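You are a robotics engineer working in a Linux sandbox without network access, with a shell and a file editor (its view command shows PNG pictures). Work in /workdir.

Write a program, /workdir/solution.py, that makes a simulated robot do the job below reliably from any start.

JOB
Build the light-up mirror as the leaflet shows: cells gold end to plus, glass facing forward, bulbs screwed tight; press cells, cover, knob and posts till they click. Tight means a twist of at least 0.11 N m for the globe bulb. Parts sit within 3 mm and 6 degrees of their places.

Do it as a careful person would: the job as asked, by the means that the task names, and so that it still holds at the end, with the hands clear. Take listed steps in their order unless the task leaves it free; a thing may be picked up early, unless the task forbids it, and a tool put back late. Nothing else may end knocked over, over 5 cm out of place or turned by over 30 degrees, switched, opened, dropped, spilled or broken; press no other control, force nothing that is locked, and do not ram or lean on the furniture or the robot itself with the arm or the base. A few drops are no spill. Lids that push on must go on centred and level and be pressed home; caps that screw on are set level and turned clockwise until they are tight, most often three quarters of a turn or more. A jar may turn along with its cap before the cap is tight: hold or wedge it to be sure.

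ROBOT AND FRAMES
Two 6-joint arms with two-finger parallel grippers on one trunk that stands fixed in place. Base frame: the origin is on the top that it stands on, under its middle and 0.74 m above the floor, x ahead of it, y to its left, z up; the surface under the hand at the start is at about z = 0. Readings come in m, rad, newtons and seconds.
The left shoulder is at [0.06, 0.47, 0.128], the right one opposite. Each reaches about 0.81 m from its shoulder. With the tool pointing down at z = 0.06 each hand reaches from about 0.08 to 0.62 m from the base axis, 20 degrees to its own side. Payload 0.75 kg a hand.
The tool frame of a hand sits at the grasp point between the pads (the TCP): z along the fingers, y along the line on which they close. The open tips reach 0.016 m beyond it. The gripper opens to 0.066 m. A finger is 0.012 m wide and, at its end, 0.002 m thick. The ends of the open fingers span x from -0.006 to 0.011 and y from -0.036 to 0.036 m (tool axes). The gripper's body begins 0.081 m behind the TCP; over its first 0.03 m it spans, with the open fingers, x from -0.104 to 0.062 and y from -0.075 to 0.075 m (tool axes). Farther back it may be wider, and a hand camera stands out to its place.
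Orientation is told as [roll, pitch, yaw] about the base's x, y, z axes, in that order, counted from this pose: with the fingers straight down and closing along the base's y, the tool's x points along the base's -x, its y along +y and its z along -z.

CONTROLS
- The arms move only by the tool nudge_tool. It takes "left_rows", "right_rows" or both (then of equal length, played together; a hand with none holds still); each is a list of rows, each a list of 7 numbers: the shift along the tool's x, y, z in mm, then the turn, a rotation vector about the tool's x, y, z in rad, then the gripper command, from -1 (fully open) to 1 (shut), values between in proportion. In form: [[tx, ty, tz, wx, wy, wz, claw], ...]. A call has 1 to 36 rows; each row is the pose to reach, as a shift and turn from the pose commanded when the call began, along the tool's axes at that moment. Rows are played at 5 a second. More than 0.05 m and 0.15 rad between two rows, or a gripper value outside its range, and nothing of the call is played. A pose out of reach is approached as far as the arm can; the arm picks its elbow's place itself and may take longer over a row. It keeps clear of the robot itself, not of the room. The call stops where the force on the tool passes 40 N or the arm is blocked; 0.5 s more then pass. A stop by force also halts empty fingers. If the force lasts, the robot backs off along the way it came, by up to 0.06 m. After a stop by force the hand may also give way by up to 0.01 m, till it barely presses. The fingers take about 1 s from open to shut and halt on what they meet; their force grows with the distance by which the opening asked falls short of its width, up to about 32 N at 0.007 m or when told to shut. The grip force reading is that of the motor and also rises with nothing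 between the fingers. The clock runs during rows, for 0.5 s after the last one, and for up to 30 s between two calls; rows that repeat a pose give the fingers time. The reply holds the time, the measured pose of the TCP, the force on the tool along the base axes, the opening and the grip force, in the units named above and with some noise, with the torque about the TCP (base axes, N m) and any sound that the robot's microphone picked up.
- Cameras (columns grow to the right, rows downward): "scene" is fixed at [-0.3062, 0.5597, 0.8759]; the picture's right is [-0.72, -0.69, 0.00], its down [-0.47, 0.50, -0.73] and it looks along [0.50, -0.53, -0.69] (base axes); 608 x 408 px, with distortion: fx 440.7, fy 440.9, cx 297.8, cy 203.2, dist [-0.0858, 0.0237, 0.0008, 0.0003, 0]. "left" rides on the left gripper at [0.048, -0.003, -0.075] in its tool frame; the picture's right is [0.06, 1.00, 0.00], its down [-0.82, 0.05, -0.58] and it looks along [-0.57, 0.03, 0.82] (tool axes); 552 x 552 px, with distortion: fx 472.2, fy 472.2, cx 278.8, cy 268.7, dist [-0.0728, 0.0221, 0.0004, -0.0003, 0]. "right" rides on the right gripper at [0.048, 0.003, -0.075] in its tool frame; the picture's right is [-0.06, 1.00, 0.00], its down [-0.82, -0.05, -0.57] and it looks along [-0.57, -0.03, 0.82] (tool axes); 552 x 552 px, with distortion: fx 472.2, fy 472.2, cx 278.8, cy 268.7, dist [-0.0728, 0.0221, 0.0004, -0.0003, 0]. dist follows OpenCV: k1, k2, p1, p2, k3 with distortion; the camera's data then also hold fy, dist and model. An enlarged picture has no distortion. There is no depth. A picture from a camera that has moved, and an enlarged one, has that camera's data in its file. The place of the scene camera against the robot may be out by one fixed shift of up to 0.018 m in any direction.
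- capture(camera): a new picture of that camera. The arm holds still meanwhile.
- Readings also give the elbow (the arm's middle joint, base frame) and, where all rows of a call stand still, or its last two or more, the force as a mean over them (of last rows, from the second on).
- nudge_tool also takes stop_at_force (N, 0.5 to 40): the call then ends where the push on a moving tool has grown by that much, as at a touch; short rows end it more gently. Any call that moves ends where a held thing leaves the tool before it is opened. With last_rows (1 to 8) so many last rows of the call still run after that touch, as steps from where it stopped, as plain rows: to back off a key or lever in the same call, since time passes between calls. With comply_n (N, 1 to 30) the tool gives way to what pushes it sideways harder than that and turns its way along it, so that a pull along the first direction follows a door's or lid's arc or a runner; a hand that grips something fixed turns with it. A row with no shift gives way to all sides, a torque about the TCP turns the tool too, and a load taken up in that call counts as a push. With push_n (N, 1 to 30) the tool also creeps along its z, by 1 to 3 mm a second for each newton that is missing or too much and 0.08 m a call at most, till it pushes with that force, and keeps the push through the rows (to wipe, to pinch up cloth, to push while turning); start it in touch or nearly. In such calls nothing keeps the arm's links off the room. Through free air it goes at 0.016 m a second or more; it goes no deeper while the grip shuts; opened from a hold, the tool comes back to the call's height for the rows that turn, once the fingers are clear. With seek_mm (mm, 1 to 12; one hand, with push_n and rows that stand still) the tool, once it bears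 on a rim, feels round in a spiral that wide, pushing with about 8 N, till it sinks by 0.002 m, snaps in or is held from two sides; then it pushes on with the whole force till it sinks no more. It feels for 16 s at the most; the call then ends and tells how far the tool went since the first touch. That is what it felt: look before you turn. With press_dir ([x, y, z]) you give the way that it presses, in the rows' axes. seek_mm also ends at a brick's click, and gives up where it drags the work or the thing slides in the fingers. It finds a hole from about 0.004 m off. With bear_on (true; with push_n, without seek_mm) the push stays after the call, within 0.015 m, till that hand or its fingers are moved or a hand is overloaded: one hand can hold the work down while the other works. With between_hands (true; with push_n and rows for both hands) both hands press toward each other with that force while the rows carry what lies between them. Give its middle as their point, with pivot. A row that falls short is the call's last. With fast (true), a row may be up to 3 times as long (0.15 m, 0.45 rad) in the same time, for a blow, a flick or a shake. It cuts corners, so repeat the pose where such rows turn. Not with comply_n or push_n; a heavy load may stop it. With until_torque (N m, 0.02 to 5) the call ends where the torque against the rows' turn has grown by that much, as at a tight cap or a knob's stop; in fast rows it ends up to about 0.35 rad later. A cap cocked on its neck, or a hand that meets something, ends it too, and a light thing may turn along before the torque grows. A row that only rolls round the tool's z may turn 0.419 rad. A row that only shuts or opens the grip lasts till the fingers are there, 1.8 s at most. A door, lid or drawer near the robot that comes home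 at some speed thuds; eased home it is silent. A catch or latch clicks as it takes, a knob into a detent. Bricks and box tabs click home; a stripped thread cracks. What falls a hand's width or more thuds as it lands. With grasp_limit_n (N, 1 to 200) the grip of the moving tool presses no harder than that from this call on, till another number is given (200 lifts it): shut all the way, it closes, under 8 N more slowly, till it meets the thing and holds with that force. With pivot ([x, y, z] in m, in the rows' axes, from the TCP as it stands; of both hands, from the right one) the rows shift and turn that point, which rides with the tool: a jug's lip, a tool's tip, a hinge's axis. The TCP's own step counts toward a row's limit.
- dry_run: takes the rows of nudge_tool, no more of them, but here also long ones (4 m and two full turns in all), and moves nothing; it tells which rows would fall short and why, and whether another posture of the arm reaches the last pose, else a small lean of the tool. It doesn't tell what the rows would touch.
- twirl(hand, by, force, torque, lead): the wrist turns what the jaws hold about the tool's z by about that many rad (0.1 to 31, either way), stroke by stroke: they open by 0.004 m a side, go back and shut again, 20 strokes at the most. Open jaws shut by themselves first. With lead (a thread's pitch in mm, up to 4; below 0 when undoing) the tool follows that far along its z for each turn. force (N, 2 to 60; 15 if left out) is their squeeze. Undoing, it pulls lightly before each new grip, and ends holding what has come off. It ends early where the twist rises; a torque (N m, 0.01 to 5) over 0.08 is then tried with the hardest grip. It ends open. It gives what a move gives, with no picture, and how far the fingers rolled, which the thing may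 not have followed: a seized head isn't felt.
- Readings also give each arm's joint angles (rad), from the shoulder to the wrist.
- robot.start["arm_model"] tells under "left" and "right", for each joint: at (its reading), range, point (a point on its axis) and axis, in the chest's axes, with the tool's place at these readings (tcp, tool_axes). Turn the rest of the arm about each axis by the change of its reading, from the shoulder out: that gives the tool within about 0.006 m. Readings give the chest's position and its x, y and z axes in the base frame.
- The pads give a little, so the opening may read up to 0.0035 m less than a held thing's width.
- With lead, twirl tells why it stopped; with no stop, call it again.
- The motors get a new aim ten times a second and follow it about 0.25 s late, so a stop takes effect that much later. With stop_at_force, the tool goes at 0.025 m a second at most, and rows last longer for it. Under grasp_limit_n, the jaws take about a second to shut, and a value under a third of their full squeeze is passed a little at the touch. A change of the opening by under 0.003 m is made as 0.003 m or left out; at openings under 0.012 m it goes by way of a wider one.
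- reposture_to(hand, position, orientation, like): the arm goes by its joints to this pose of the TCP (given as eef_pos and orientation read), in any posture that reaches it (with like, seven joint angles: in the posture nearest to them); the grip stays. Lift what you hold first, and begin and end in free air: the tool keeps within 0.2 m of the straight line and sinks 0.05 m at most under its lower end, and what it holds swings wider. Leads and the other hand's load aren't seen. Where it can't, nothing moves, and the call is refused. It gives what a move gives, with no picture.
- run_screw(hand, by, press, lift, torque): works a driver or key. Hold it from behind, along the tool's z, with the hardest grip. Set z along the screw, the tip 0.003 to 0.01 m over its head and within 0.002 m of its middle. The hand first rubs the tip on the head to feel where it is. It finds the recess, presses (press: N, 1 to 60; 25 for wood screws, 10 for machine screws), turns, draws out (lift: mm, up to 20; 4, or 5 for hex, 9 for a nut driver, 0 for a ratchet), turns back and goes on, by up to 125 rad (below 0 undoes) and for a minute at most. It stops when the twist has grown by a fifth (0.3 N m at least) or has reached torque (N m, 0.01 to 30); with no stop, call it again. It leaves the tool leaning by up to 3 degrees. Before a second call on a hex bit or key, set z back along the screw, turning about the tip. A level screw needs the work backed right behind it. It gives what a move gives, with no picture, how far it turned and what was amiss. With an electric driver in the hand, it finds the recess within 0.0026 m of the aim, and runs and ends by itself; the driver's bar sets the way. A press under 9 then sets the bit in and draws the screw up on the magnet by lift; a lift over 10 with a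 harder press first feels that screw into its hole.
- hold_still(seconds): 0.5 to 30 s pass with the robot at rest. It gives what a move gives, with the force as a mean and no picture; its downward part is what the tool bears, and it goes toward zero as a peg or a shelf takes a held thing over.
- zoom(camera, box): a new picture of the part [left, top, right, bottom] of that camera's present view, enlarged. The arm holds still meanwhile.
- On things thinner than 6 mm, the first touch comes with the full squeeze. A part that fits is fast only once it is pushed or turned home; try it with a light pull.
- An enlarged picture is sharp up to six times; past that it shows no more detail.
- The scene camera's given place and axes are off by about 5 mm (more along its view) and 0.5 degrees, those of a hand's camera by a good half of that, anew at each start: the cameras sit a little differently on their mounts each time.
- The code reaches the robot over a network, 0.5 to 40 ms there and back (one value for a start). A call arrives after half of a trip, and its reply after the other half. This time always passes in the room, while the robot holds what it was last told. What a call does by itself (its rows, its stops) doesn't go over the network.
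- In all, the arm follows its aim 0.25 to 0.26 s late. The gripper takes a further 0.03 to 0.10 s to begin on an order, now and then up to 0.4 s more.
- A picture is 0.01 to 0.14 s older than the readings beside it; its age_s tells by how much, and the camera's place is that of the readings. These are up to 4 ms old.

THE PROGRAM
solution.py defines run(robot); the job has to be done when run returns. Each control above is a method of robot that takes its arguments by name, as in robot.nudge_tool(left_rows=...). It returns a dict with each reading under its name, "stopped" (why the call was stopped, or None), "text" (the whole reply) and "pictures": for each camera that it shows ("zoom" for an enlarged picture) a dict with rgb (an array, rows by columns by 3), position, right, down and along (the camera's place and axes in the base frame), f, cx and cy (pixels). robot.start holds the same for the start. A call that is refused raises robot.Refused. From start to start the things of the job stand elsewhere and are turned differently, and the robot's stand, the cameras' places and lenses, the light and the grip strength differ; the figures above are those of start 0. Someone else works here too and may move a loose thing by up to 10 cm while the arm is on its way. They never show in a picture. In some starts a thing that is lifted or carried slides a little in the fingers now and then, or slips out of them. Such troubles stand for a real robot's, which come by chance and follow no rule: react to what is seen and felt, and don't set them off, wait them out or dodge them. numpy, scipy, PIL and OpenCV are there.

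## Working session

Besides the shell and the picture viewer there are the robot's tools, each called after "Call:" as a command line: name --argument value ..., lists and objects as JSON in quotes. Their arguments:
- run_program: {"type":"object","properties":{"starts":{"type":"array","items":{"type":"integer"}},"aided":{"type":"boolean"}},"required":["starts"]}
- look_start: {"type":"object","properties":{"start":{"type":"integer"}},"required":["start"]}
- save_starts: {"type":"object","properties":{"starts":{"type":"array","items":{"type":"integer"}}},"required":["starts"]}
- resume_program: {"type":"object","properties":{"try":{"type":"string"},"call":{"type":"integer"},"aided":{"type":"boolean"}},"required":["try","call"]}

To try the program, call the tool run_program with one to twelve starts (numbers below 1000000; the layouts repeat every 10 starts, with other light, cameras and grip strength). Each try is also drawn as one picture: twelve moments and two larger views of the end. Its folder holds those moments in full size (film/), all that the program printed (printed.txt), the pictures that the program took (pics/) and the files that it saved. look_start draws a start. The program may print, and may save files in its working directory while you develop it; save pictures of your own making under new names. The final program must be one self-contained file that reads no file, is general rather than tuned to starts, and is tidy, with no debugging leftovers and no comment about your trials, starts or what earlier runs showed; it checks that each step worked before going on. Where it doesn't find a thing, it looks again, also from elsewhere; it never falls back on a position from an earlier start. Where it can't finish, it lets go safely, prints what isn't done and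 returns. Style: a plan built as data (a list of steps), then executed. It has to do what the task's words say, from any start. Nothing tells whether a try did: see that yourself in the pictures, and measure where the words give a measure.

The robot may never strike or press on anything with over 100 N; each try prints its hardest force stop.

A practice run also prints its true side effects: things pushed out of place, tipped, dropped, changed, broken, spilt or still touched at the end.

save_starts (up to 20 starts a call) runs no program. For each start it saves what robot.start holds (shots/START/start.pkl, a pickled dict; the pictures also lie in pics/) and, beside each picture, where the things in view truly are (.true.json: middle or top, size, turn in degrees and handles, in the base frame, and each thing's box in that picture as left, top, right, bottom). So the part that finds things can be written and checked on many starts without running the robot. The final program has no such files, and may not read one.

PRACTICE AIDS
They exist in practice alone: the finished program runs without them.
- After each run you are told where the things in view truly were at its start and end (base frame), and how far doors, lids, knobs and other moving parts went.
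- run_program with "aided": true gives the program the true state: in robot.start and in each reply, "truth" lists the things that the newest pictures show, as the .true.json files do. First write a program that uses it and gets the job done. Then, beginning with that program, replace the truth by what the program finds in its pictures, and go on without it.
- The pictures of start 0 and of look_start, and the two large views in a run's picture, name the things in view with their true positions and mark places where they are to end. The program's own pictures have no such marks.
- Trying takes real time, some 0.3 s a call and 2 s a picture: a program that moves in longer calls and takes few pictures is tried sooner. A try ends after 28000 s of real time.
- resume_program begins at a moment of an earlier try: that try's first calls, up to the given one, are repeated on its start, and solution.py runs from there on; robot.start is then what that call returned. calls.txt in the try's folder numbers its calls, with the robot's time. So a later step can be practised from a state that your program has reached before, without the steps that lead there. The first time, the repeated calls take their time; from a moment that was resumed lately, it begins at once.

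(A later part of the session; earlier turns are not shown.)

Call:
run_program --starts '[60,61,62,63,64,65,66,67,68,69]'

```text
start 60: the program ran to its end; ended at 1475 s after 831 calls; force stops 1, the hardest at 42 N; side effects: none; picture: runs/031_start60/film.png
truly, at the start (base frame, m): mirror panel middle [0.176, 0.325, 0.066], turned -6.0 degrees; bulb rail middle [0.163, 0.202, 0.04], turned -6.0 degrees; round magnifier middle [0.17, 0.264, 0.055], turned -6.0 degrees; blue cell middle [0.153, -0.197, 0.031], turned -90.0 degrees; blue cell middle [0.153, -0.283, 0.031], turned -90.0 degrees; battery cover middle [0.079, -0.205, 0.033], turned -90.0 degrees; dimmer knob middle [0.079, -0.295, 0.031], turned -90.0 degrees; grooved post middle [0.085, 0.272, 0.084], turned -96.0 degrees; grooved post middle [0.254, 0.255, 0.084], turned -96.0 degrees; globe bulb middle [0.212, -0.2, 0.035], turned -90.0 degrees; globe bulb middle [0.212, -0.28, 0.035], turned -90.0 degrees; globe bulb middle [0.272, -0.2, 0.035], turned -90.0 degrees; globe bulb middle [0.272, -0.28, 0.035], turned -90.0 degrees; bulb holder middle [0.167, -0.24, 0.014], turned -90.0 degrees; frame holder middle [0.17, 0.264, 0.012], turned -96.0 degrees
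truly, at the end (base frame, m): mirror panel middle [0.221, 0.0, 0.09], turned 90.0 degrees; bulb rail middle [0.219, -0.307, 0.038], turned -67.0 degrees; round magnifier middle [0.169, 0.265, 0.055], turned -6.0 degrees; battery cover middle [0.151, 0.062, 0.035], turned -90.0 degrees; dimmer knob middle [0.146, -0.03, 0.039], turned -90.0 degrees; grooved post middle [0.221, 0.1, 0.084], turned -90.0 degrees; grooved post middle [0.221, -0.1, 0.084], turned -90.0 degrees; globe bulb middle [0.182, -0.222, 0.066], turned -68.0 degrees; globe bulb middle [0.206, -0.279, 0.074], turned -88.0 degrees; globe bulb middle [0.271, -0.205, 0.035], turned -91.0 degrees; globe bulb middle [0.271, -0.285, 0.035], turned -78.0 degrees; frame holder middle [0.169, 0.265, 0.012], turned -96.0 degrees; bulb holder middle [0.166, -0.244, 0.014], turned -91.0 degrees; mirror leaflet middle [0.434, 0.016, 0.133], turned -93.0 degrees
mirror: the left arm was stopped
bulb: the rail is not where it was
giving up: the rail is not to be seen
not done: set bulb, screw bulb, set bulb, screw bulb, set bulb, screw bulb, set magnifier
real 1557 pics 197

start 61: the program ran to its end; ended at 1980 s after 1131 calls; force stops 0; side effects: none; picture: runs/031_start61/film.png
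truly, at the start (base frame, m): mirror panel middle [0.161, 0.341, 0.066], turned 13.0 degrees; bulb rail middle [0.189, 0.22, 0.04], turned 13.0 degrees; round magnifier middle [0.175, 0.28, 0.055], turned 13.0 degrees; blue cell middle [0.158, -0.219, 0.031], turned -92.0 degrees; blue cell middle [0.154, -0.305, 0.031], turned -92.0 degrees; battery cover middle [0.083, -0.223, 0.033], turned -92.0 degrees; dimmer knob middle [0.079, -0.313, 0.031], turned -92.0 degrees; grooved post middle [0.092, 0.261, 0.084], turned -77.0 degrees; grooved post middle [0.258, 0.299, 0.084], turned -77.0 degrees; globe bulb middle [0.216, -0.224, 0.035], turned -92.0 degrees; globe bulb middle [0.213, -0.304, 0.035], turned -92.0 degrees; globe bulb middle [0.276, -0.227, 0.035], turned -92.0 degrees; globe bulb middle [0.273, -0.307, 0.035], turned -92.0 degrees; frame holder middle [0.175, 0.28, 0.012], turned -77.0 degrees; bulb holder middle [0.169, -0.262, 0.014], turned -92.0 degrees
truly, at the end (base frame, m): mirror panel middle [0.221, -0.003, 0.09], turned -90.0 degrees; bulb rail middle [0.221, -0.002, 0.166], turned -90.0 degrees; round magnifier middle [0.145, -0.094, 0.055], turned -90.0 degrees; battery cover middle [0.151, 0.061, 0.035], turned -90.0 degrees; dimmer knob middle [0.146, -0.031, 0.039], turned -90.0 degrees; grooved post middle [0.221, 0.098, 0.084], turned -90.0 degrees; grooved post middle [0.22, -0.102, 0.084], turned -91.0 degrees; globe bulb middle [0.222, 0.091, 0.194], turned -91.0 degrees; globe bulb middle [0.221, 0.029, 0.194], turned -90.0 degrees; globe bulb middle [0.221, -0.033, 0.194], turned -90.0 degrees; globe bulb middle [0.22, -0.095, 0.194], turned -90.0 degrees; frame holder middle [0.175, 0.281, 0.012], turned -77.0 degrees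; bulb holder middle [0.168, -0.265, 0.014], turned -93.0 degrees
the mirror is built
real 2020 pics 225

start 62: the program ran to its end; ended at 1856 s after 1048 calls; force stops 0; side effects: none; picture: runs/031_start62/film.png
truly, at the start (base frame, m): mirror panel middle [0.184, 0.314, 0.066], turned -6.0 degrees; bulb rail middle [0.171, 0.19, 0.04], turned -6.0 degrees; round magnifier middle [0.177, 0.252, 0.055], turned -6.0 degrees; blue cell middle [0.166, -0.229, 0.031], turned -90.0 degrees; blue cell middle [0.165, -0.315, 0.031], turned -90.0 degrees; battery cover middle [0.091, -0.237, 0.033], turned -90.0 degrees; dimmer knob middle [0.091, -0.327, 0.031], turned -90.0 degrees; grooved post middle [0.093, 0.261, 0.084], turned -96.0 degrees; grooved post middle [0.262, 0.243, 0.084], turned -96.0 degrees; globe bulb middle [0.224, -0.232, 0.035], turned -90.0 degrees; globe bulb middle [0.224, -0.312, 0.035], turned -90.0 degrees; globe bulb middle [0.284, -0.233, 0.035], turned -90.0 degrees; globe bulb middle [0.284, -0.313, 0.035], turned -90.0 degrees; mirror leaflet middle [0.446, 0.0, 0.133], turned -90.0 degrees; mirror plinth middle [0.176, 0.0, 0.021], turned -90.0 degrees; bulb holder middle [0.179, -0.272, 0.014], turned -90.0 degrees
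truly, at the end (base frame, m): mirror panel middle [0.22, -0.001, 0.09], turned -90.0 degrees; bulb rail middle [0.221, 0.0, 0.166], turned -90.0 degrees; round magnifier middle [0.145, -0.092, 0.055], turned -90.0 degrees; battery cover middle [0.151, 0.062, 0.035], turned -90.0 degrees; dimmer knob middle [0.146, -0.03, 0.039], turned -90.0 degrees; grooved post middle [0.221, 0.1, 0.084], turned -90.0 degrees; grooved post middle [0.221, -0.1, 0.084], turned -90.0 degrees; globe bulb middle [0.221, 0.093, 0.194], turned -91.0 degrees; globe bulb middle [0.221, 0.031, 0.194], turned -90.0 degrees; globe bulb middle [0.221, -0.031, 0.194], turned -90.0 degrees; globe bulb middle [0.22, -0.093, 0.194], turned -90.0 degrees; bulb holder middle [0.176, -0.275, 0.014], turned -91.0 degrees; frame holder middle [0.177, 0.253, 0.012], turned -96.0 degrees
the mirror is built
real 1900 pics 205

start 63: the program ran to its end; ended at 1762 s after 1011 calls; force stops 0; side effects: none; picture: runs/031_start63/film.png
truly, at the start (base frame, m): mirror panel middle [0.147, 0.311, 0.066], turned 2.0 degrees; bulb rail middle [0.151, 0.187, 0.04], turned 2.0 degrees; round magnifier middle [0.149, 0.249, 0.055], turned 2.0 degrees; blue cell middle [0.163, -0.211, 0.031], turned -96.0 degrees; blue cell middle [0.154, -0.297, 0.031], turned -96.0 degrees; battery cover middle [0.088, -0.212, 0.033], turned -96.0 degrees; dimmer knob middle [0.078, -0.301, 0.031], turned -96.0 degrees; grooved post middle [0.064, 0.246, 0.084], turned -88.0 degrees; grooved post middle [0.234, 0.251, 0.084], turned -88.0 degrees; globe bulb middle [0.22, -0.22, 0.035], turned -96.0 degrees; globe bulb middle [0.212, -0.3, 0.035], turned -96.0 degrees; globe bulb middle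 [0.28, -0.227, 0.035], turned -96.0 degrees; globe bulb middle [0.272, -0.306, 0.035], turned -96.0 degrees; bulb holder middle [0.172, -0.256, 0.014], turned -96.0 degrees; frame holder middle [0.149, 0.249, 0.012], turned -88.0 degrees
truly, at the end (base frame, m): mirror panel middle [0.221, -0.002, 0.09], turned -90.0 degrees; bulb rail middle [0.221, -0.002, 0.166], turned -90.0 degrees; round magnifier middle [0.146, -0.093, 0.055], turned -90.0 degrees; battery cover middle [0.151, 0.061, 0.035], turned -90.0 degrees; dimmer knob middle [0.146, -0.031, 0.039], turned -90.0 degrees; grooved post middle [0.221, 0.099, 0.084], turned -90.0 degrees; grooved post middle [0.221, -0.101, 0.084], turned -90.0 degrees; globe bulb middle [0.222, 0.091, 0.194], turned -91.0 degrees; globe bulb middle [0.221, 0.029, 0.194], turned -90.0 degrees; globe bulb middle [0.221, -0.033, 0.194], turned -90.0 degrees; globe bulb middle [0.221, -0.095, 0.194], turned -90.0 degrees; bulb holder middle [0.169, -0.258, 0.014], turned -96.0 degrees; frame holder middle [0.149, 0.25, 0.012], turned -88.0 degrees
the mirror is built
real 1813 pics 197

start 64: the program ran to its end; ended at 1828 s after 1019 calls; force stops 0; side effects: none; picture: runs/031_start64/film.png
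truly, at the start (base frame, m): mirror panel middle [0.146, 0.301, 0.066], turned -4.0 degrees; bulb rail middle [0.137, 0.177, 0.04], turned -4.0 degrees; round magnifier middle [0.141, 0.239, 0.055], turned -4.0 degrees; blue cell middle [0.169, -0.218, 0.031], turned -95.0 degrees; blue cell middle [0.162, -0.303, 0.031], turned -95.0 degrees; battery cover middle [0.094, -0.219, 0.033], turned -95.0 degrees; dimmer knob middle [0.087, -0.309, 0.031], turned -95.0 degrees; grooved post middle [0.057, 0.245, 0.084], turned -94.0 degrees; grooved post middle [0.226, 0.233, 0.084], turned -94.0 degrees; globe bulb middle [0.227, -0.225, 0.035], turned -95.0 degrees; globe bulb middle [0.22, -0.305, 0.035], turned -95.0 degrees; globe bulb middle [0.287, -0.23, 0.035], turned -95.0 degrees; globe bulb middle [0.28, -0.31, 0.035], turned -95.0 degrees; bulb holder middle [0.179, -0.262, 0.014], turned -95.0 degrees; frame holder middle [0.141, 0.239, 0.012], turned -94.0 degrees
truly, at the end (base frame, m): mirror panel middle [0.221, -0.002, 0.09], turned -90.0 degrees; bulb rail middle [0.221, -0.002, 0.166], turned -91.0 degrees; round magnifier middle [0.147, -0.093, 0.055], turned -90.0 degrees; battery cover middle [0.152, 0.061, 0.035], turned -90.0 degrees; dimmer knob middle [0.146, -0.031, 0.039], turned -90.0 degrees; grooved post middle [0.222, 0.098, 0.084], turned -90.0 degrees; grooved post middle [0.22, -0.102, 0.084], turned -90.0 degrees; globe bulb middle [0.222, 0.091, 0.194], turned -91.0 degrees; globe bulb middle [0.222, 0.029, 0.194], turned -89.0 degrees; globe bulb middle [0.221, -0.033, 0.194], turned -90.0 degrees; globe bulb middle [0.22, -0.095, 0.194], turned -91.0 degrees; bulb holder middle [0.176, -0.265, 0.014], turned -96.0 degrees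; frame holder middle [0.141, 0.239, 0.012], turned -94.0 degrees
the mirror is built
real 1887 pics 207

start 65: the program ran to its end; ended at 1874 s after 1052 calls; force stops 0; side effects: none; picture: runs/031_start65/film.png
truly, at the start (base frame, m): mirror panel middle [0.155, 0.338, 0.066], turned 16.0 degrees; bulb rail middle [0.189, 0.219, 0.04], turned 16.0 degrees; round magnifier middle [0.172, 0.278, 0.055], turned 16.0 degrees; blue cell middle [0.16, -0.224, 0.031], turned -86.0 degrees; blue cell middle [0.166, -0.31, 0.031], turned -86.0 degrees; battery cover middle [0.086, -0.238, 0.033], turned -86.0 degrees; dimmer knob middle [0.093, -0.327, 0.031], turned -86.0 degrees; grooved post middle [0.09, 0.255, 0.084], turned -74.0 degrees; grooved post middle [0.254, 0.302, 0.084], turned -74.0 degrees; globe bulb middle [0.219, -0.222, 0.035], turned -86.0 degrees; globe bulb middle [0.225, -0.302, 0.035], turned -86.0 degrees; globe bulb middle [0.278, -0.218, 0.035], turned -86.0 degrees; globe bulb middle [0.284, -0.298, 0.035], turned -86.0 degrees; mirror leaflet middle [0.439, -0.005, 0.133], turned -90.0 degrees; mirror plinth middle [0.176, 0.0, 0.021], turned -90.0 degrees; bulb holder middle [0.177, -0.266, 0.014], turned -86.0 degrees
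truly, at the end (base frame, m): mirror panel middle [0.22, -0.001, 0.09], turned -90.0 degrees; bulb rail middle [0.221, -0.001, 0.166], turned -91.0 degrees; round magnifier middle [0.146, -0.092, 0.055], turned -90.0 degrees; battery cover middle [0.151, 0.062, 0.035], turned -90.0 degrees; dimmer knob middle [0.146, -0.03, 0.039], turned -89.0 degrees; grooved post middle [0.221, 0.1, 0.084], turned -90.0 degrees; grooved post middle [0.221, -0.1, 0.084], turned -90.0 degrees; globe bulb middle [0.222, 0.092, 0.194], turned -90.0 degrees; globe bulb middle [0.221, 0.03, 0.194], turned -90.0 degrees; globe bulb middle [0.221, -0.032, 0.194], turned -90.0 degrees; globe bulb middle [0.22, -0.094, 0.194], turned -90.0 degrees; frame holder middle [0.171, 0.279, 0.012], turned -74.0 degrees; bulb holder middle [0.172, -0.271, 0.014], turned -87.0 degrees
the mirror is built
real 1903 pics 203

start 66: the program ran to its end; ended at 1852 s after 1068 calls; force stops 0; side effects: none; picture: runs/031_start66/film.png
truly, at the start (base frame, m): mirror panel middle [0.148, 0.334, 0.066], turned 20.0 degrees; bulb rail middle [0.189, 0.217, 0.04], turned 20.0 degrees; round magnifier middle [0.168, 0.275, 0.055], turned 20.0 degrees; blue cell middle [0.168, -0.198, 0.031], turned -94.0 degrees; blue cell middle [0.162, -0.284, 0.031], turned -94.0 degrees; battery cover middle [0.093, -0.201, 0.033], turned -94.0 degrees; dimmer knob middle [0.087, -0.291, 0.031], turned -94.0 degrees; grooved post middle [0.088, 0.247, 0.084], turned -70.0 degrees; grooved post middle [0.248, 0.304, 0.084], turned -70.0 degrees; globe bulb middle [0.226, -0.205, 0.035], turned -94.0 degrees; globe bulb middle [0.22, -0.285, 0.035], turned -94.0 degrees; globe bulb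 middle [0.286, -0.209, 0.035], turned -94.0 degrees; globe bulb middle [0.28, -0.289, 0.035], turned -94.0 degrees; bulb holder middle [0.178, -0.242, 0.014], turned -94.0 degrees; frame holder middle [0.168, 0.275, 0.012], turned -70.0 degrees
truly, at the end (base frame, m): mirror panel middle [0.22, -0.002, 0.09], turned -90.0 degrees; bulb rail middle [0.221, -0.002, 0.166], turned -90.0 degrees; round magnifier middle [0.145, -0.093, 0.055], turned -90.0 degrees; battery cover middle [0.151, 0.061, 0.035], turned -90.0 degrees; dimmer knob middle [0.146, -0.031, 0.039], turned -90.0 degrees; grooved post middle [0.221, 0.099, 0.084], turned -91.0 degrees; grooved post middle [0.22, -0.101, 0.084], turned -90.0 degrees; globe bulb middle [0.222, 0.091, 0.194], turned -90.0 degrees; globe bulb middle [0.221, 0.029, 0.194], turned -90.0 degrees; globe bulb middle [0.221, -0.033, 0.194], turned -90.0 degrees; globe bulb middle [0.22, -0.095, 0.194], turned -90.0 degrees; frame holder middle [0.167, 0.278, 0.012], turned -70.0 degrees; bulb holder middle [0.174, -0.246, 0.014], turned -95.0 degrees
the mirror is built
real 1901 pics 204

start 67: the program ran to its end; ended at 1858 s after 1042 calls; force stops 0; side effects: none; picture: runs/031_start67/film.png
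truly, at the start (base frame, m): mirror panel middle [0.17, 0.326, 0.066], turned 4.0 degrees; bulb rail middle [0.18, 0.202, 0.04], turned 4.0 degrees; round magnifier middle [0.175, 0.264, 0.055], turned 4.0 degrees; blue cell middle [0.165, -0.21, 0.031], turned -96.0 degrees; blue cell middle [0.156, -0.295, 0.031], turned -96.0 degrees; battery cover middle [0.09, -0.21, 0.033], turned -96.0 degrees; dimmer knob middle [0.081, -0.299, 0.031], turned -96.0 degrees; grooved post middle [0.09, 0.257, 0.084], turned -86.0 degrees; grooved post middle [0.26, 0.27, 0.084], turned -86.0 degrees; globe bulb middle [0.223, -0.219, 0.035], turned -96.0 degrees; globe bulb middle [0.215, -0.298, 0.035], turned -96.0 degrees; globe bulb middle [0.282, -0.225, 0.035], turned -96.0 degrees; globe bulb middle [0.274, -0.304, 0.035], turned -96.0 degrees; bulb holder middle [0.174, -0.254, 0.014], turned -96.0 degrees; frame holder middle [0.175, 0.264, 0.012], turned -86.0 degrees
truly, at the end (base frame, m): mirror panel middle [0.22, -0.001, 0.09], turned -90.0 degrees; bulb rail middle [0.221, -0.002, 0.166], turned -91.0 degrees; round magnifier middle [0.146, -0.093, 0.055], turned -90.0 degrees; battery cover middle [0.151, 0.061, 0.035], turned -90.0 degrees; dimmer knob middle [0.146, -0.031, 0.039], turned -90.0 degrees; grooved post middle [0.221, 0.099, 0.084], turned -90.0 degrees; grooved post middle [0.22, -0.101, 0.084], turned -90.0 degrees; globe bulb middle [0.222, 0.091, 0.194], turned -90.0 degrees; globe bulb middle [0.221, 0.029, 0.194], turned -89.0 degrees; globe bulb middle [0.221, -0.033, 0.194], turned -90.0 degrees; globe bulb middle [0.22, -0.095, 0.194], turned -91.0 degrees; frame holder middle [0.174, 0.266, 0.012], turned -86.0 degrees; bulb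 holder middle [0.171, -0.256, 0.014], turned -96.0 degrees; mirror leaflet middle [0.443, 0.013, 0.133], turned -88.0 degrees
the mirror is built
real 1913 pics 206

start 68: the program ran to its end; ended at 1807 s after 1030 calls; force stops 0; side effects: none; picture: runs/031_start68/film.png
truly, at the start (base frame, m): mirror panel middle [0.183, 0.333, 0.066], turned -2.0 degrees; bulb rail middle [0.178, 0.209, 0.04], turned -2.0 degrees; round magnifier middle [0.18, 0.271, 0.055], turned -2.0 degrees; blue cell middle [0.163, -0.231, 0.031], turned -89.0 degrees; blue cell middle [0.165, -0.317, 0.031], turned -89.0 degrees; battery cover middle [0.089, -0.24, 0.033], turned -89.0 degrees; dimmer knob middle [0.091, -0.33, 0.031], turned -89.0 degrees; grooved post middle [0.096, 0.274, 0.084], turned -92.0 degrees; grooved post middle [0.265, 0.268, 0.084], turned -92.0 degrees; globe bulb middle [0.222, -0.232, 0.035], turned -89.0 degrees; globe bulb middle [0.224, -0.312, 0.035], turned -89.0 degrees; globe bulb middle [0.282, -0.231, 0.035], turned -89.0 degrees; globe bulb middle [0.284, -0.311, 0.035], turned -89.0 degrees; bulb holder middle [0.178, -0.273, 0.014], turned -89.0 degrees; frame holder middle [0.18, 0.271, 0.012], turned -92.0 degrees; mirror leaflet middle [0.436, 0.007, 0.133], turned -91.0 degrees
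truly, at the end (base frame, m): mirror panel middle [0.221, -0.002, 0.09], turned -91.0 degrees; bulb rail middle [0.221, -0.002, 0.166], turned -91.0 degrees; round magnifier middle [0.145, -0.093, 0.055], turned -90.0 degrees; battery cover middle [0.151, 0.061, 0.035], turned -90.0 degrees; dimmer knob middle [0.146, -0.031, 0.039], turned -91.0 degrees; grooved post middle [0.221, 0.099, 0.084], turned -90.0 degrees; grooved post middle [0.22, -0.101, 0.084], turned -90.0 degrees; globe bulb middle [0.222, 0.091, 0.194], turned -91.0 degrees; globe bulb middle [0.221, 0.029, 0.194], turned -90.0 degrees; globe bulb middle [0.22, -0.033, 0.194], turned -90.0 degrees; globe bulb middle [0.22, -0.095, 0.194], turned -91.0 degrees; bulb holder middle [0.174, -0.277, 0.014], turned -90.0 degrees; frame holder middle [0.18, 0.272, 0.012], turned -92.0 degrees; mirror leaflet middle [0.436, 0.007, 0.133], turned -91.0 degrees
the mirror is built
real 1859 pics 206

start 69: the program ran to its end; ended at 1808 s after 1046 calls; force stops 0; side effects: none; picture: runs/031_start69/film.png
truly, at the start (base frame, m): mirror panel middle [0.158, 0.306, 0.066], turned -7.0 degrees; bulb rail middle [0.143, 0.183, 0.04], turned -7.0 degrees; round magnifier middle [0.151, 0.244, 0.055], turned -7.0 degrees; blue cell middle [0.168, -0.224, 0.031], turned -90.0 degrees; blue cell middle [0.168, -0.31, 0.031], turned -90.0 degrees; battery cover middle [0.094, -0.231, 0.033], turned -90.0 degrees; dimmer knob middle [0.093, -0.321, 0.031], turned -90.0 degrees; grooved post middle [0.066, 0.254, 0.084], turned -97.0 degrees; grooved post middle [0.235, 0.234, 0.084], turned -97.0 degrees; globe bulb middle [0.227, -0.227, 0.035], turned -90.0 degrees;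 globe bulb middle [0.226, -0.307, 0.035], turned -90.0 degrees; globe bulb middle [0.287, -0.228, 0.035], turned -90.0 degrees; globe bulb middle [0.286, -0.308, 0.035], turned -90.0 degrees; bulb holder middle [0.182, -0.267, 0.014], turned -90.0 degrees; frame holder middle [0.151, 0.244, 0.012], turned -97.0 degrees
truly, at the end (base frame, m): mirror panel middle [0.219, -0.002, 0.09], turned -90.0 degrees; bulb rail middle [0.22, -0.002, 0.166], turned -90.0 degrees; round magnifier middle [0.146, -0.094, 0.055], turned -90.0 degrees; battery cover middle [0.15, 0.06, 0.035], turned -90.0 degrees; dimmer knob middle [0.145, -0.032, 0.039], turned -90.0 degrees; grooved post middle [0.22, 0.098, 0.084], turned -90.0 degrees; grooved post middle [0.22, -0.102, 0.084], turned -90.0 degrees; globe bulb middle [0.221, 0.091, 0.194], turned -91.0 degrees; globe bulb middle [0.22, 0.029, 0.194], turned -90.0 degrees; globe bulb middle [0.22, -0.033, 0.194], turned -90.0 degrees; globe bulb middle [0.22, -0.095, 0.194], turned -89.0 degrees; bulb holder middle [0.179, -0.27, 0.014], turned -91.0 degrees; frame holder middle [0.15, 0.245, 0.012], turned -97.0 degrees; mirror leaflet middle [0.434, 0.005, 0.133], turned -90.0 degrees
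the mirror is built
real 1835 pics 205
```

```bash
cd /workdir && cat dev/txt.sh && grep -n "^==\|PRINT" runs/031_start60/dbg.txt | cut -c1-150 && ls runs/031_start60
```

```text
#!/bin/sh
# txt.sh RUN [from-pattern] : dbg text without picture lines
f=$(ls -d /workdir/runs/$1* | head -1)/dbg.txt
sed -n "/${2:-==}/,\$p" $f | grep -v '^  #' | grep -v '^  File\|^    [ a-zA-Z~^]\|^Traceback' | sed 's/  */ /g' | cut -c1-${3:-150}
23:== 0 cell press call 54 104.2
56:== 1 cell press call 105 182.9
90:== 2 cover press call 157 277.9
132:== 3 knob press call 220 366.1
186:== 4 post press call 298 483.8
226:== 5 post press call 361 583.8
267:== 6 mirror set call 418 674.2
298:PRINT mirror: the left arm was stopped
299:== 6 mirror set call 431 702.3
353:== 7 rail set call 521 905.3
390:== 8 bulb set call 579 994.4
420:== 9 bulb screw call 624 1071.5
451:== 10 bulb set call 689 1214.5
498:PRINT bulb: the rail is not where it was
499:== 10 bulb set call 739 1303.6
527:PRINT giving up: the rail is not to be seen
538:PRINT not done: set bulb, screw bulb, set bulb, screw bulb, set bulb, screw bulb, set magnifier
calls.pkl
calls.txt
dbg.txt
film
film.png
hunts.pkl
log.pkl
pics
printed.txt
solution.py
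states.pkl
```

View /workdir/runs/031_start60/film.png

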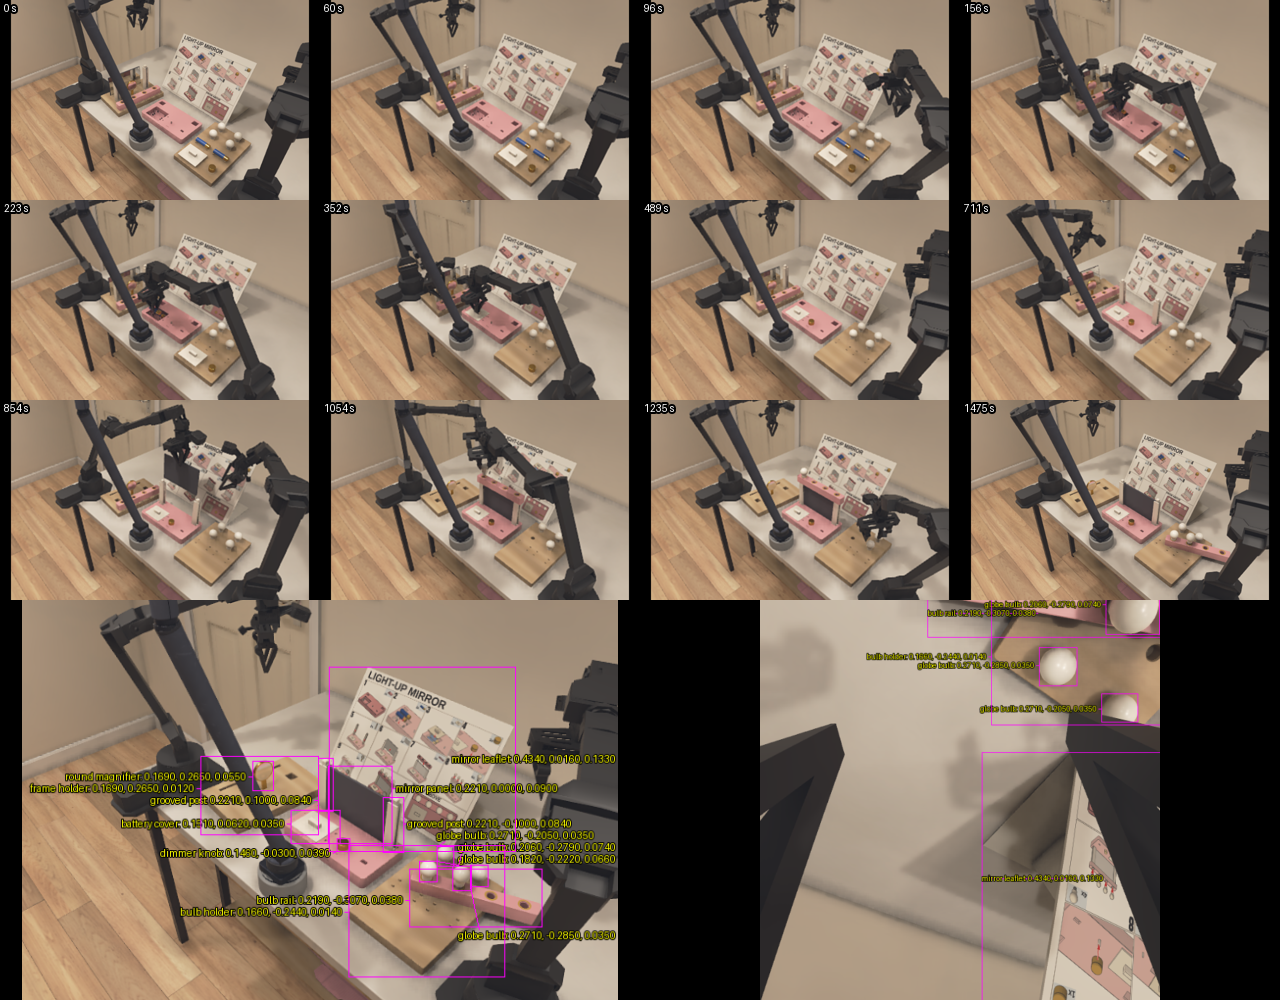

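```bash
cd /workdir && sed -n '267,352p' runs/031_start60/dbg.txt | sed 's/  */ /g' | cut -c1-260
```

```text
== 6 mirror set call 418 674.2
grasp left 10/10 2.58 24 [ 0. -1.1 105.3 122. 122. -10.7] [45. -0. 30. 0. 0. 0.]
 #93 l frame :380/1.00/0.97 mirror:775/0.92/1.00 rail:404/0.96/1.00 magnif:372/0.94/0.96
 steady [-0.47 -0.54 0.78] [ 0.2 -3.23 -0.82 3.25 -0.4 0.29]
 #94 l frame :384/1.00/0.98 mirror:1089/1.00/1.00 magnif:476/0.92/0.94
fetch miss [-0.48 -0.53 0.67]
at grasp [-0.3 -0.52 -0.03]
 ! 431 nudge_tool {'stopped': 'stopped in row 7 (left hand): the held thing left the tool; the commanded pose is now the measured one'}
Traceback (most recent call last):
 File "solution.py", line 1720, in attempt
 self.bring()
 ~~~~~~~~~~^^
 File "solution.py", line 1742, in bring
 self.fetch(way)
 ~~~~~~~~~~^^^^^
 File "solution.py", line 1937, in fetch
 self.lift()
 ~~~~~~~~~^^
 File "solution.py", line 1948, in lift
 self.arm.rise(height)
 ~~~~~~~~~~~~~^^^^^^^^
 File "solution.py", line 1141, in rise
 self.slide(raised(self.pose_at(self.aim), height), step)
 ~~~~~~~~~~^^^^^^^^^^^^^^^^^^^^^^^^^^^^^^^^^^^^^^^^^^^^^^
 File "solution.py", line 1138, in slide
 self.play(path + path[-1:])
 ~~~~~~~~~^^^^^^^^^^^^^^^^^^
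 File "solution.py", line 1106, in play
 raise Trouble(f"the {self.side} arm was stopped")
<run_path>.Trouble: the left arm was stopped

PRINT mirror: the left arm was stopped
== 6 mirror set call 431 702.3
 #95 l plinth:354/1.00/0.98 frame :1079/0.96/0.98 cover:132/0.95/1.00 post:262/0.90/1.00 rail:1105/0.93/0.79 magnif:372/0.85/0.94
 #96 l plinth:650/0.97/0.98 bulb t:293/1.00/0.90 frame :624/0.87/0.19 cover:413/0.96/1.00 knob:128/0.88/0.34 bulb:14/0.87/1.00! bulb:20/0.95/1.00! post:149/0.77/1.00 post:673/0.92/1.00 rail:1155/0.56/0.97 magnif:451/0.53/0.49
 #97 l frame :690/0.96/0.80 rail:494/0.85/0.67 magnif:367/0.80/0.94
 #98 s plinth:583/1.00/1.00 frame :1131/0.74/0.78 cover:559/0.89/1.00 knob:181/0.87/0.34 post:686/0.90/1.00 rail:1332/0.74/0.74 magnif:418/0.80/0.80
hunt mirror 0.87 [([180. , 325.4, 5.2, -3.7, -4.7, -95.8]), ([176.9, 324.2, 5.5, -5.6, -3.7, -95.8]), ([186.4, 353.6, 5.2, 6.1, -7.3, 83.5])]
 #99 l plinth:726/0.83/0.97 bulb t:281/0.99/0.92 frame :1046/0.98/1.00 cover:479/0.94/1.00 knob:145/0.95/0.34 post:121/0.85/1.00 post:666/0.95/1.00 rail:1062/0.73/0.69 magnif:332/0.91/0.70
 #100 l frame :212/0.96/0.98 rail:437/0.97/1.00 magnif:114/0.75/0.98
 #101 l plinth:199/0.73/1.00 bulb t:76/1.00/1.00 frame :963/0.97/0.98 cover:17/1.00/1.00! bulb:9/1.00/1.00! post:878/0.97/1.00 rail:670/0.78/0.86 magnif:415/0.88/0.82
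 #102 l frame :891/0.98/0.97 rail:537/0.75/0.72 magnif:268/0.93/0.94
hunted mirror 0 0.91 [([179.8, 324. , 5.2, -4.4, -4.8, -95.9]), ([178.9, 321.9, 6.1, -5.6, -5.7, -95.6]), ([181.6, 352.8, 5.8, 4.9, -7.3, 84.3])] 0
grasp left 11/10 4.02 24 [ 0. -1.1 105.3 122. 122. -10.7] [45. -0. 30. 0. 0. 0.]
 #103 l frame :395/1.00/1.00 mirror:766/1.00/1.00 rail:499/0.95/0.80 magnif:447/0.92/0.98
 steady [0.8 0.98 0.25] [-2.41 0.02 -1.39 -4.4 2.09 -8.48]
 steady [0.42 0.48 0.26] [-2.82 1.74 -1.97 -0.75 3.11 -3.7 ]
 #104 l frame :315/1.00/1.00 mirror:946/0.99/1.00 magnif:402/0.89/0.95
fetch miss [-0.54 0.86 0.16]
at grasp [0.36 1.01 0.51]
 #105 l frame :152/1.00/1.00 mirror:1089/0.97/1.00 rail:89/0.88/1.00 magnif:563/0.88/0.91
held 5.0 [ 2. 1.9 0.1 0.8 -0.9 -0.2]
 #106 l plinth:549/0.81/0.55 bulb t:272/1.00/1.00 knob:176/0.87/0.53 post:119/0.72/1.00 mirror:1048/0.84/1.00
held 5.0 [ 1.2 4.6 4.2 0.9 -0.6 -0.1]
 #107 s plinth:232/1.00/1.00 frame :581/0.80/0.93 cover:13/1.00/1.00! post:284/0.98/1.00 post:865/0.93/1.00 mirror:1046/0.51/1.00 rail:1026/0.84/0.98 magnif:141/0.92/1.00
 #108 r plinth:631/0.98/0.91 frame :592/0.88/0.93 cover:460/0.84/1.00 knob:40/0.91/0.53! post:818/0.90/1.00 post:803/0.85/1.00 mirror:1109/0.67/1.00 rail:643/0.84/0.93 magnif:172/0.70/0.75
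held 5.0 [ 0.9 -0.5 4.5 0.5 -0.4 -0.2]
 #109 r plinth:288/0.91/0.50 frame :430/0.99/0.89 cover:1047/0.58/1.00 post:986/0.79/1.00 mirror:919/0.67/1.00 rail:533/0.76/0.94
 #110 r frame :137/1.00/1.00 post:902/0.82/1.00 mirror:656/0.96/1.00 magnif:619/0.80/0.81
 #111 r plinth:496/1.00/1.00 frame :313/0.63/1.00 cover:313/0.82/1.00 post:954/0.95/1.00 post:932/0.91/1.00 mirror:748/1.00/1.00 rail:320/0.92/0.91
held 5.0 [ 0.5 0.2 5.1 0.9 -0.2 -0.2]
 #112 r post:1255/0.92/1.00 mirror:318/1.00/1.00
 #113 r post:1056/0.89/1.00 mirror:584/1.00/1.00
 steady [-1.64 0.01 -2.32 -1.29 0.01 -1.72] [ 1.04 0.99 5.47 2.57 -2.11 0.01]
 steady [-0.04 0.72 -1.75 0.17 0.72 -1.31] [ 0.44 -3.5 11.09 -1.81 -5.61 -1.62]
 #114 r post:1534/0.91/1.00 mirror:331/1.00/1.00
 #115 r post:1174/0.90/1.00 mirror:579/1.00/1.00
hover [ -0.14 0.97 132.12 0.15 0.96 132.74]
 down [ 0.48 -0.25 127.26 -0.07 -0.25 127.7 ] -0.3 []
 down [ 0.79 -0.88 120.73 1.14 -0.88 121.14] -0.72 []
 down [ 0.27 0.16 107.18 0.45 0.16 107.56] -0.49 []
 down [ 0.01 0.58 94.07 -0.15 0.58 94.07] -0.05 []
 down [ 0.59 -0.16 80.85 0.16 -0.16 80.83] 0.45 []
 down [ 0.09 1.1 65.22 -0.66 1.1 65.57] -0.6 []
 down [ 0.55 0.64 50.76 0.18 0.65 50.92] -1.01 []
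 down [ 0.75 0.39 39.78 0.48 0.39 39.58] 0.93 []
 down [ 0.84 0.51 22.05 0.88 0.51 23.13] -1.24 []
 down [1.37 0.7 8.45 1.1 0.7 9.55] -0.98 []
 down [ 0.81 -0.01 0.41 0.57 -0.01 0.72] 0.11 []
 #116 r plinth:250/1.00/1.00 frame :316/0.59/1.00 cover:266/0.85/1.00 post:973/0.91/1.00 post:637/0.88/1.00 mirror:437/0.96/1.00 rail:391/0.90/0.93
held 5.0 [ 0. 0.1 7.1 0.9 0.1 -0.2]
lowered [ 2.25 0.96 -1.7 2. 0.96 -0.99]
 #117 l plinth:707/0.93/0.99 bulb t:926/0.59/0.99 knob:367/0.88/0.45 bulb:49/0.80/1.00 bulb:65/0.78/1.00 bulb:114/0.96/0.67 bulb:96/0.90/1.00 post:903/0.88/1.00 mirror:681/0.95/1.00
 #118 r post:2523/0.93/1.00 mirror:653/0.95/1.00
 #119 r plinth:513/0.91/1.00 frame :342/0.92/1.00 cover:426/0.88/1.00 post:1063/1.00/1.00 rail:158/0.94/1.00
left [-0.1 0. -0.5 -0.1 0. -0.5]
```

```bash
cd /workdir && sed -n '451,540p' runs/031_start60/dbg.txt | sed 's/  */ /g' | cut -c1-230
```

```text
== 10 bulb set call 689 1214.5
grasp right 10/10 2.3 51 [ 1.2 2.1 41.4 -85.6 148.2 7.5] [ 0. 31. 23.5 0. 0. 0. ]
 #153 r plinth:232/0.74/1.00 bulb t:412/0.97/1.00 bulb:318/1.00/0.85 bulb:201/0.88/1.00 bulb:199/0.91/1.00 post:754/0.98/1.00
 steady [-1.32 -0.8 -1.01] [ 5.42 0.86 2.43 -5.05 2.25 3.51]
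 steady [ 0.41 -0.38 -0.94] [-0.27 1.36 2.59 -2.97 -4.72 0.73]
 #154 r plinth:69/0.88/1.00 bulb t:272/0.98/1.00 bulb:365/0.93/0.83 bulb:210/0.90/1.00 bulb:60/1.00/1.00
fetch miss [ 0.71 -0.38 -1.39]
at grasp [ 0.44 -0. 0.04]
 #155 r bulb t:167/0.73/1.00 bulb:457/0.92/0.63 bulb:208/0.94/1.00
held 29.2 [-0.1 -0.4 -0.4 -0.4 0. -0.1]
 #156 r plinth:283/0.98/1.00 frame :343/1.00/1.00 cover:228/1.00/1.00 bulb:44/0.75/1.00 bulb:455/0.99/1.00 post:190/0.91/1.00 rail:837/1.00/1.00
held 29.2 [-0.2 -0.5 -0.2 -0.4 0.1 -0.1]
 #157 s plinth:33/1.00/1.00! frame :496/0.73/0.95 bulb:154/0.90/1.00 bulb:117/0.97/1.00 post:358/0.99/1.00 rail:1769/0.88/0.96 magnif:389/0.86/0.70
 #158 l plinth:178/1.00/0.99 bulb t:94/1.00/0.88 bulb:289/0.98/1.00 bulb:192/0.90/1.00 post:483/0.96/1.00 post:506/0.97/1.00 mirror:105/0.50/1.00 rail:2002/0.85/0.92
held 29.2 [-0.1 -0.4 -0.7 -0.6 0.2 -0.1]
 #159 l bulb:176/1.00/1.00 bulb:446/0.98/1.00 rail:2030/0.78/0.97
 #160 l plinth:395/0.68/0.79 bulb t:370/0.93/0.99 cover:107/0.80/1.00 bulb:322/0.97/0.79 bulb:226/0.98/0.63 bulb:108/1.00/0.58 bulb:69/0.88/0.95 post:510/0.96/1.00 post:258/0.95/1.00 mirror:115/1.00/1.00 rail:1642/0.86/0.99
held 29.2 [-0.1 -0.3 -0.6 -0.4 0. -0.1]
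 #161 l bulb:470/1.00/0.88 bulb:368/0.99/1.00 post:408/1.00/1.00 rail:2655/0.95/0.99
 steady [ 0.19 -1.31 -0.13] [ 0.7 -3.41 6.04 -4.06 -0.17 4.04]
 steady [ 0.28 -0.48 -0.96] [ 1.17 -5.01 11.93 -4.22 -8.36 0.39]
 #162 l bulb:593/1.00/0.88 bulb:384/0.94/1.00 post:496/1.00/1.00 rail:3529/0.78/0.98
hover [ 0.03 -0.25 9.94]
 down [0.21 0.36 4.56] -0.11 []
 down [0.52 1.4 0.52] 0.88 []
 #163 l plinth:385/0.69/0.86 bulb t:346/0.95/0.99 cover:87/0.91/1.00 bulb:314/0.45/0.95 bulb:226/0.96/0.62 bulb:107/0.92/0.55 bulb:59/0.91/0.95 post:526/0.96/1.00 post:272/1.00/1.00 mirror:111/0.87/1.00 rail:1726/0.57/0.98
held 29.2 [-0.1 -0.5 -0.3 -0.5 -0.1 -0.1]
lowered [1.56 2.06 2.23]
 #164 l plinth:220/0.94/1.00 frame :293/1.00/1.00 bulb:257/0.12/1.00! bulb:151/0.97/1.00 post:288/1.00/1.00 post:516/0.93/1.00 mirror:329/1.00/1.00 rail:1712/0.08/1.00!
held 29.2 [ 0.1 -0.2 -0.1 -0.5 -0.1 -0.1]
Traceback (most recent call last):
 File "solution.py", line 1720, in attempt
 self.bring()
 ~~~~~~~~~~^^
 File "solution.py", line 1744, in bring
 self.insert()
 ~~~~~~~~~~~^^
 File "solution.py", line 2024, in insert
 next(viewpoints, None)
 ~~~~^^^^^^^^^^^^^^^^^^
 File "solution.py", line 2009, in viewpoints
 self.oversee()
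 ~~~~~~~~~~~~^^
 File "solution.py", line 2000, in oversee
 raise Trouble(f"the {self.host.name} is not where it was")
<run_path>.Trouble: the rail is not where it was

PRINT bulb: the rail is not where it was
== 10 bulb set call 739 1303.6
 #165 l plinth:942/0.87/0.99 bulb t:215/1.00/0.94 frame :204/1.00/0.99 cover:631/0.96/1.00 knob:162/0.84/0.43 bulb:166/0.33/1.00! bulb:62/0.89/1.00 post:187/0.95/1.00 post:281/0.81/1.00 mirror:146/0.99/1.00 rail:716/0.10/0.42!
 #166 l plinth:794/0.96/0.95 bulb t:435/0.97/0.95 cover:683/0.94/1.00 knob:151/0.78/0.37 bulb:167/0.36/1.00! bulb:105/0.97/0.59 post:270/0.92/1.00 rail:595/0.26/0.85!
 #167 l plinth:804/0.97/0.96 bulb t:331/0.96/0.90 frame :95/1.00/1.00 cover:702/0.98/1.00 knob:155/0.87/0.38 bulb:165/0.29/1.00! bulb:82/0.82/1.00 post:145/0.91/1.00 post:271/0.86/1.00 mirror:132/0.98/1.00 rail:619/0.34/0.51!
 #168 s plinth:595/1.00/1.00 bulb t:55/0.25/1.00! frame :813/0.72/0.74 cover:543/0.82/1.00 knob:176/0.89/0.33 bulb:117/0.19/0.95! bulb:89/0.96/0.86 bulb:14/1.00/1.00! post:529/0.93/1.00 post:316/0.94/1.00 mirror:160/1.00/1.00 rail
 #169 s plinth:1140/1.00/1.00 bulb t:254/0.91/0.96 frame :824/0.75/0.76 cover:588/0.77/1.00 knob:191/0.88/0.34 bulb:38/0.07/1.00! bulb:56/0.94/1.00 bulb:24/0.93/1.00! post:573/0.93/1.00 post:342/0.97/1.00 mirror:174/1.00/1.00 rail
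 #170 s plinth:813/0.99/1.00 bulb t:301/1.00/0.97 frame :33/0.93/1.00! cover:263/0.83/1.00 knob:183/0.87/0.33 bulb:23/0.93/1.00! post:549/0.93/1.00 post:328/0.96/1.00 mirror:166/1.00/1.00 rail:1197/0.12/0.46!
 #171 l plinth:790/0.92/0.88 bulb t:353/0.78/0.95 frame :694/1.00/1.00 cover:280/0.93/1.00 bulb:183/0.16/0.88! bulb:78/0.94/0.55 bulb:50/0.96/1.00 post:311/0.97/1.00 post:494/0.86/1.00 mirror:138/0.91/1.00 rail:682/0.12/0.93!
 #172 l plinth:692/0.94/1.00 frame :527/1.00/0.97 cover:637/0.85/1.00 bulb:99/0.25/1.00! post:486/0.92/1.00 rail:191/0.16/1.00! magnif:460/0.79/0.87
 #173 l plinth:560/0.89/1.00 bulb t:200/0.98/1.00 frame :330/1.00/0.99 cover:46/1.00/1.00 bulb:136/0.10/1.00! bulb:27/0.41/1.00! bulb:68/1.00/0.57 bulb:53/0.96/0.96 post:320/0.73/1.00 post:696/0.97/1.00 mirror:82/0.83/1.00 rail:50
 #174 s plinth:615/0.99/1.00 bulb t:34/1.00/1.00! frame :1022/0.61/0.74 cover:660/0.79/1.00 knob:214/0.89/0.33 bulb:142/0.17/0.98! bulb:108/0.97/0.86 post:641/0.93/1.00 post:384/0.89/1.00 mirror:195/1.00/1.00 rail:1664/0.10/0.52! 
 #175 s acquire frame tray 0.62 2s frame :1021/0.73/0.74 magnif:493/0.78/0.67
 #176 s plinth:615/0.99/1.00 bulb t:34/1.00/1.00! frame :1022/0.70/0.74 cover:660/0.80/1.00 knob:214/0.89/0.33 bulb:142/0.17/0.98! bulb:108/0.97/0.86 post:641/0.93/1.00 post:384/0.89/1.00 mirror:195/1.00/1.00 rail:1664/0.11/0.52! 
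 #177 s plinth:888/0.98/1.00 bulb t:874/1.00/0.97 frame :356/0.68/0.67 cover:495/0.76/1.00 knob:161/0.85/0.33 bulb:19/0.86/1.00! post:471/0.98/1.00 mirror:142/0.99/1.00
 #178 l plinth:635/0.99/1.00 frame :1018/0.93/0.97 cover:660/0.94/1.00 post:627/0.67/1.00 mirror:158/0.99/1.00 rail:227/0.05/1.00! magnif:367/0.84/1.00
 #179 l plinth:481/0.92/0.96 bulb t:302/0.97/0.91 frame :613/1.00/1.00 cover:433/0.93/1.00 knob:167/0.89/0.31 magnif:449/0.88/0.98
 #180 l plinth:991/0.83/0.98 bulb t:491/0.92/0.93 frame :547/1.00/0.99 cover:538/0.94/1.00 knob:146/0.87/0.31 bulb:81/0.14/1.00! bulb:49/0.84/0.98 post:338/0.99/1.00 post:673/0.96/1.00 mirror:111/0.99/1.00 rail:561/0.11/0.44! magn
 #181 s plinth:851/1.00/1.00 bulb t:60/1.00/1.00 frame :1229/0.83/0.80 cover:589/0.73/1.00 knob:191/0.89/0.33 bulb:42/0.06/1.00! bulb:62/0.92/1.00 post:343/0.93/1.00 mirror:150/1.00/1.00 rail:958/0.08/0.44! magnif:440/0.79/0.69
 #182 s plinth:406/0.96/1.00 bulb t:844/1.00/0.97 knob:20/0.92/1.00! bulb:17/1.00/1.00! post:426/0.99/1.00 mirror:89/1.00/1.00
 #183 l plinth:353/0.95/1.00 frame :508/0.98/0.96 cover:129/0.99/1.00 post:413/0.85/1.00 mirror:15/0.93/1.00!
 #184 l frame :536/1.00/0.97
 #185 l frame :556/0.99/0.96
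 #186 s plinth:82/1.00/1.00 frame :868/0.75/0.80 bulb:151/0.15/0.98! bulb:118/0.93/0.95 post:401/0.95/1.00 rail:878/0.05/0.42! magnif:549/0.83/0.77
 #187 s plinth:672/0.98/1.00 bulb t:729/0.99/0.97 frame :80/0.98/1.00 cover:320/0.80/1.00 knob:134/0.82/0.33 bulb:15/1.00/1.00! post:404/0.99/1.00 post:124/0.99/1.00 mirror:122/1.00/1.00 rail:234/0.15/0.51!
 #188 l frame :777/0.94/0.95 magnif:97/0.92/1.00
 #189 l frame :849/0.83/1.00
 #190 l frame :828/0.97/0.99 magnif:326/0.83/0.98
 #191 s plinth:169/1.00/1.00 frame :1135/0.70/0.77 cover:110/0.74/1.00 magnif:491/0.78/0.70
PRINT giving up: the rail is not to be seen
 #192 r bulb t:180/0.85/0.70 bulb:452/0.85/0.84 bulb:155/0.81/1.00 bulb:102/0.61/1.00
held 28.2 [ 0.7 1.1 -2. -0.4 -0. -0.1]
 #193 s plinth:427/1.00/1.00 bulb t:914/0.90/0.78 bulb:94/0.64/1.00 bulb:36/0.10/1.00! post:611/0.93/1.00 mirror:65/1.00/1.00 rail:43/0.05/1.00!
 #194 l bulb t:302/0.50/0.63 bulb:200/0.39/1.00! bulb:162/0.26/0.00!
 #195 l acquire bulb 0.55 0s bulb:221/0.55/1.00
held 28.2 [ -6.2 -10.7 -0.2 -16.6 9.3 -0.2]
 #196 l bulb t:435/0.52/0.35! bulb:503/0.54/1.00 bulb:228/0.29/0.00!
 ! 820 nudge_tool {'stopped': 'stopped in row 12 (right hand): the force on the tool passed its limit at 42 N (the readings are from after the stop); the commanded pose is now the measured one'}
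 down [-3.15 6.81 37.24] 9.65 []
 #197 r plinth:469/0.72/1.00 bulb t:582/0.82/0.80 bulb:315/1.00/1.00 bulb:196/0.96/0.99 bulb:141/1.00/1.00 post:771/0.92/1.00
PRINT not done: set bulb, screw bulb, set bulb, screw bulb, set bulb, screw bulb, set magnifier
```

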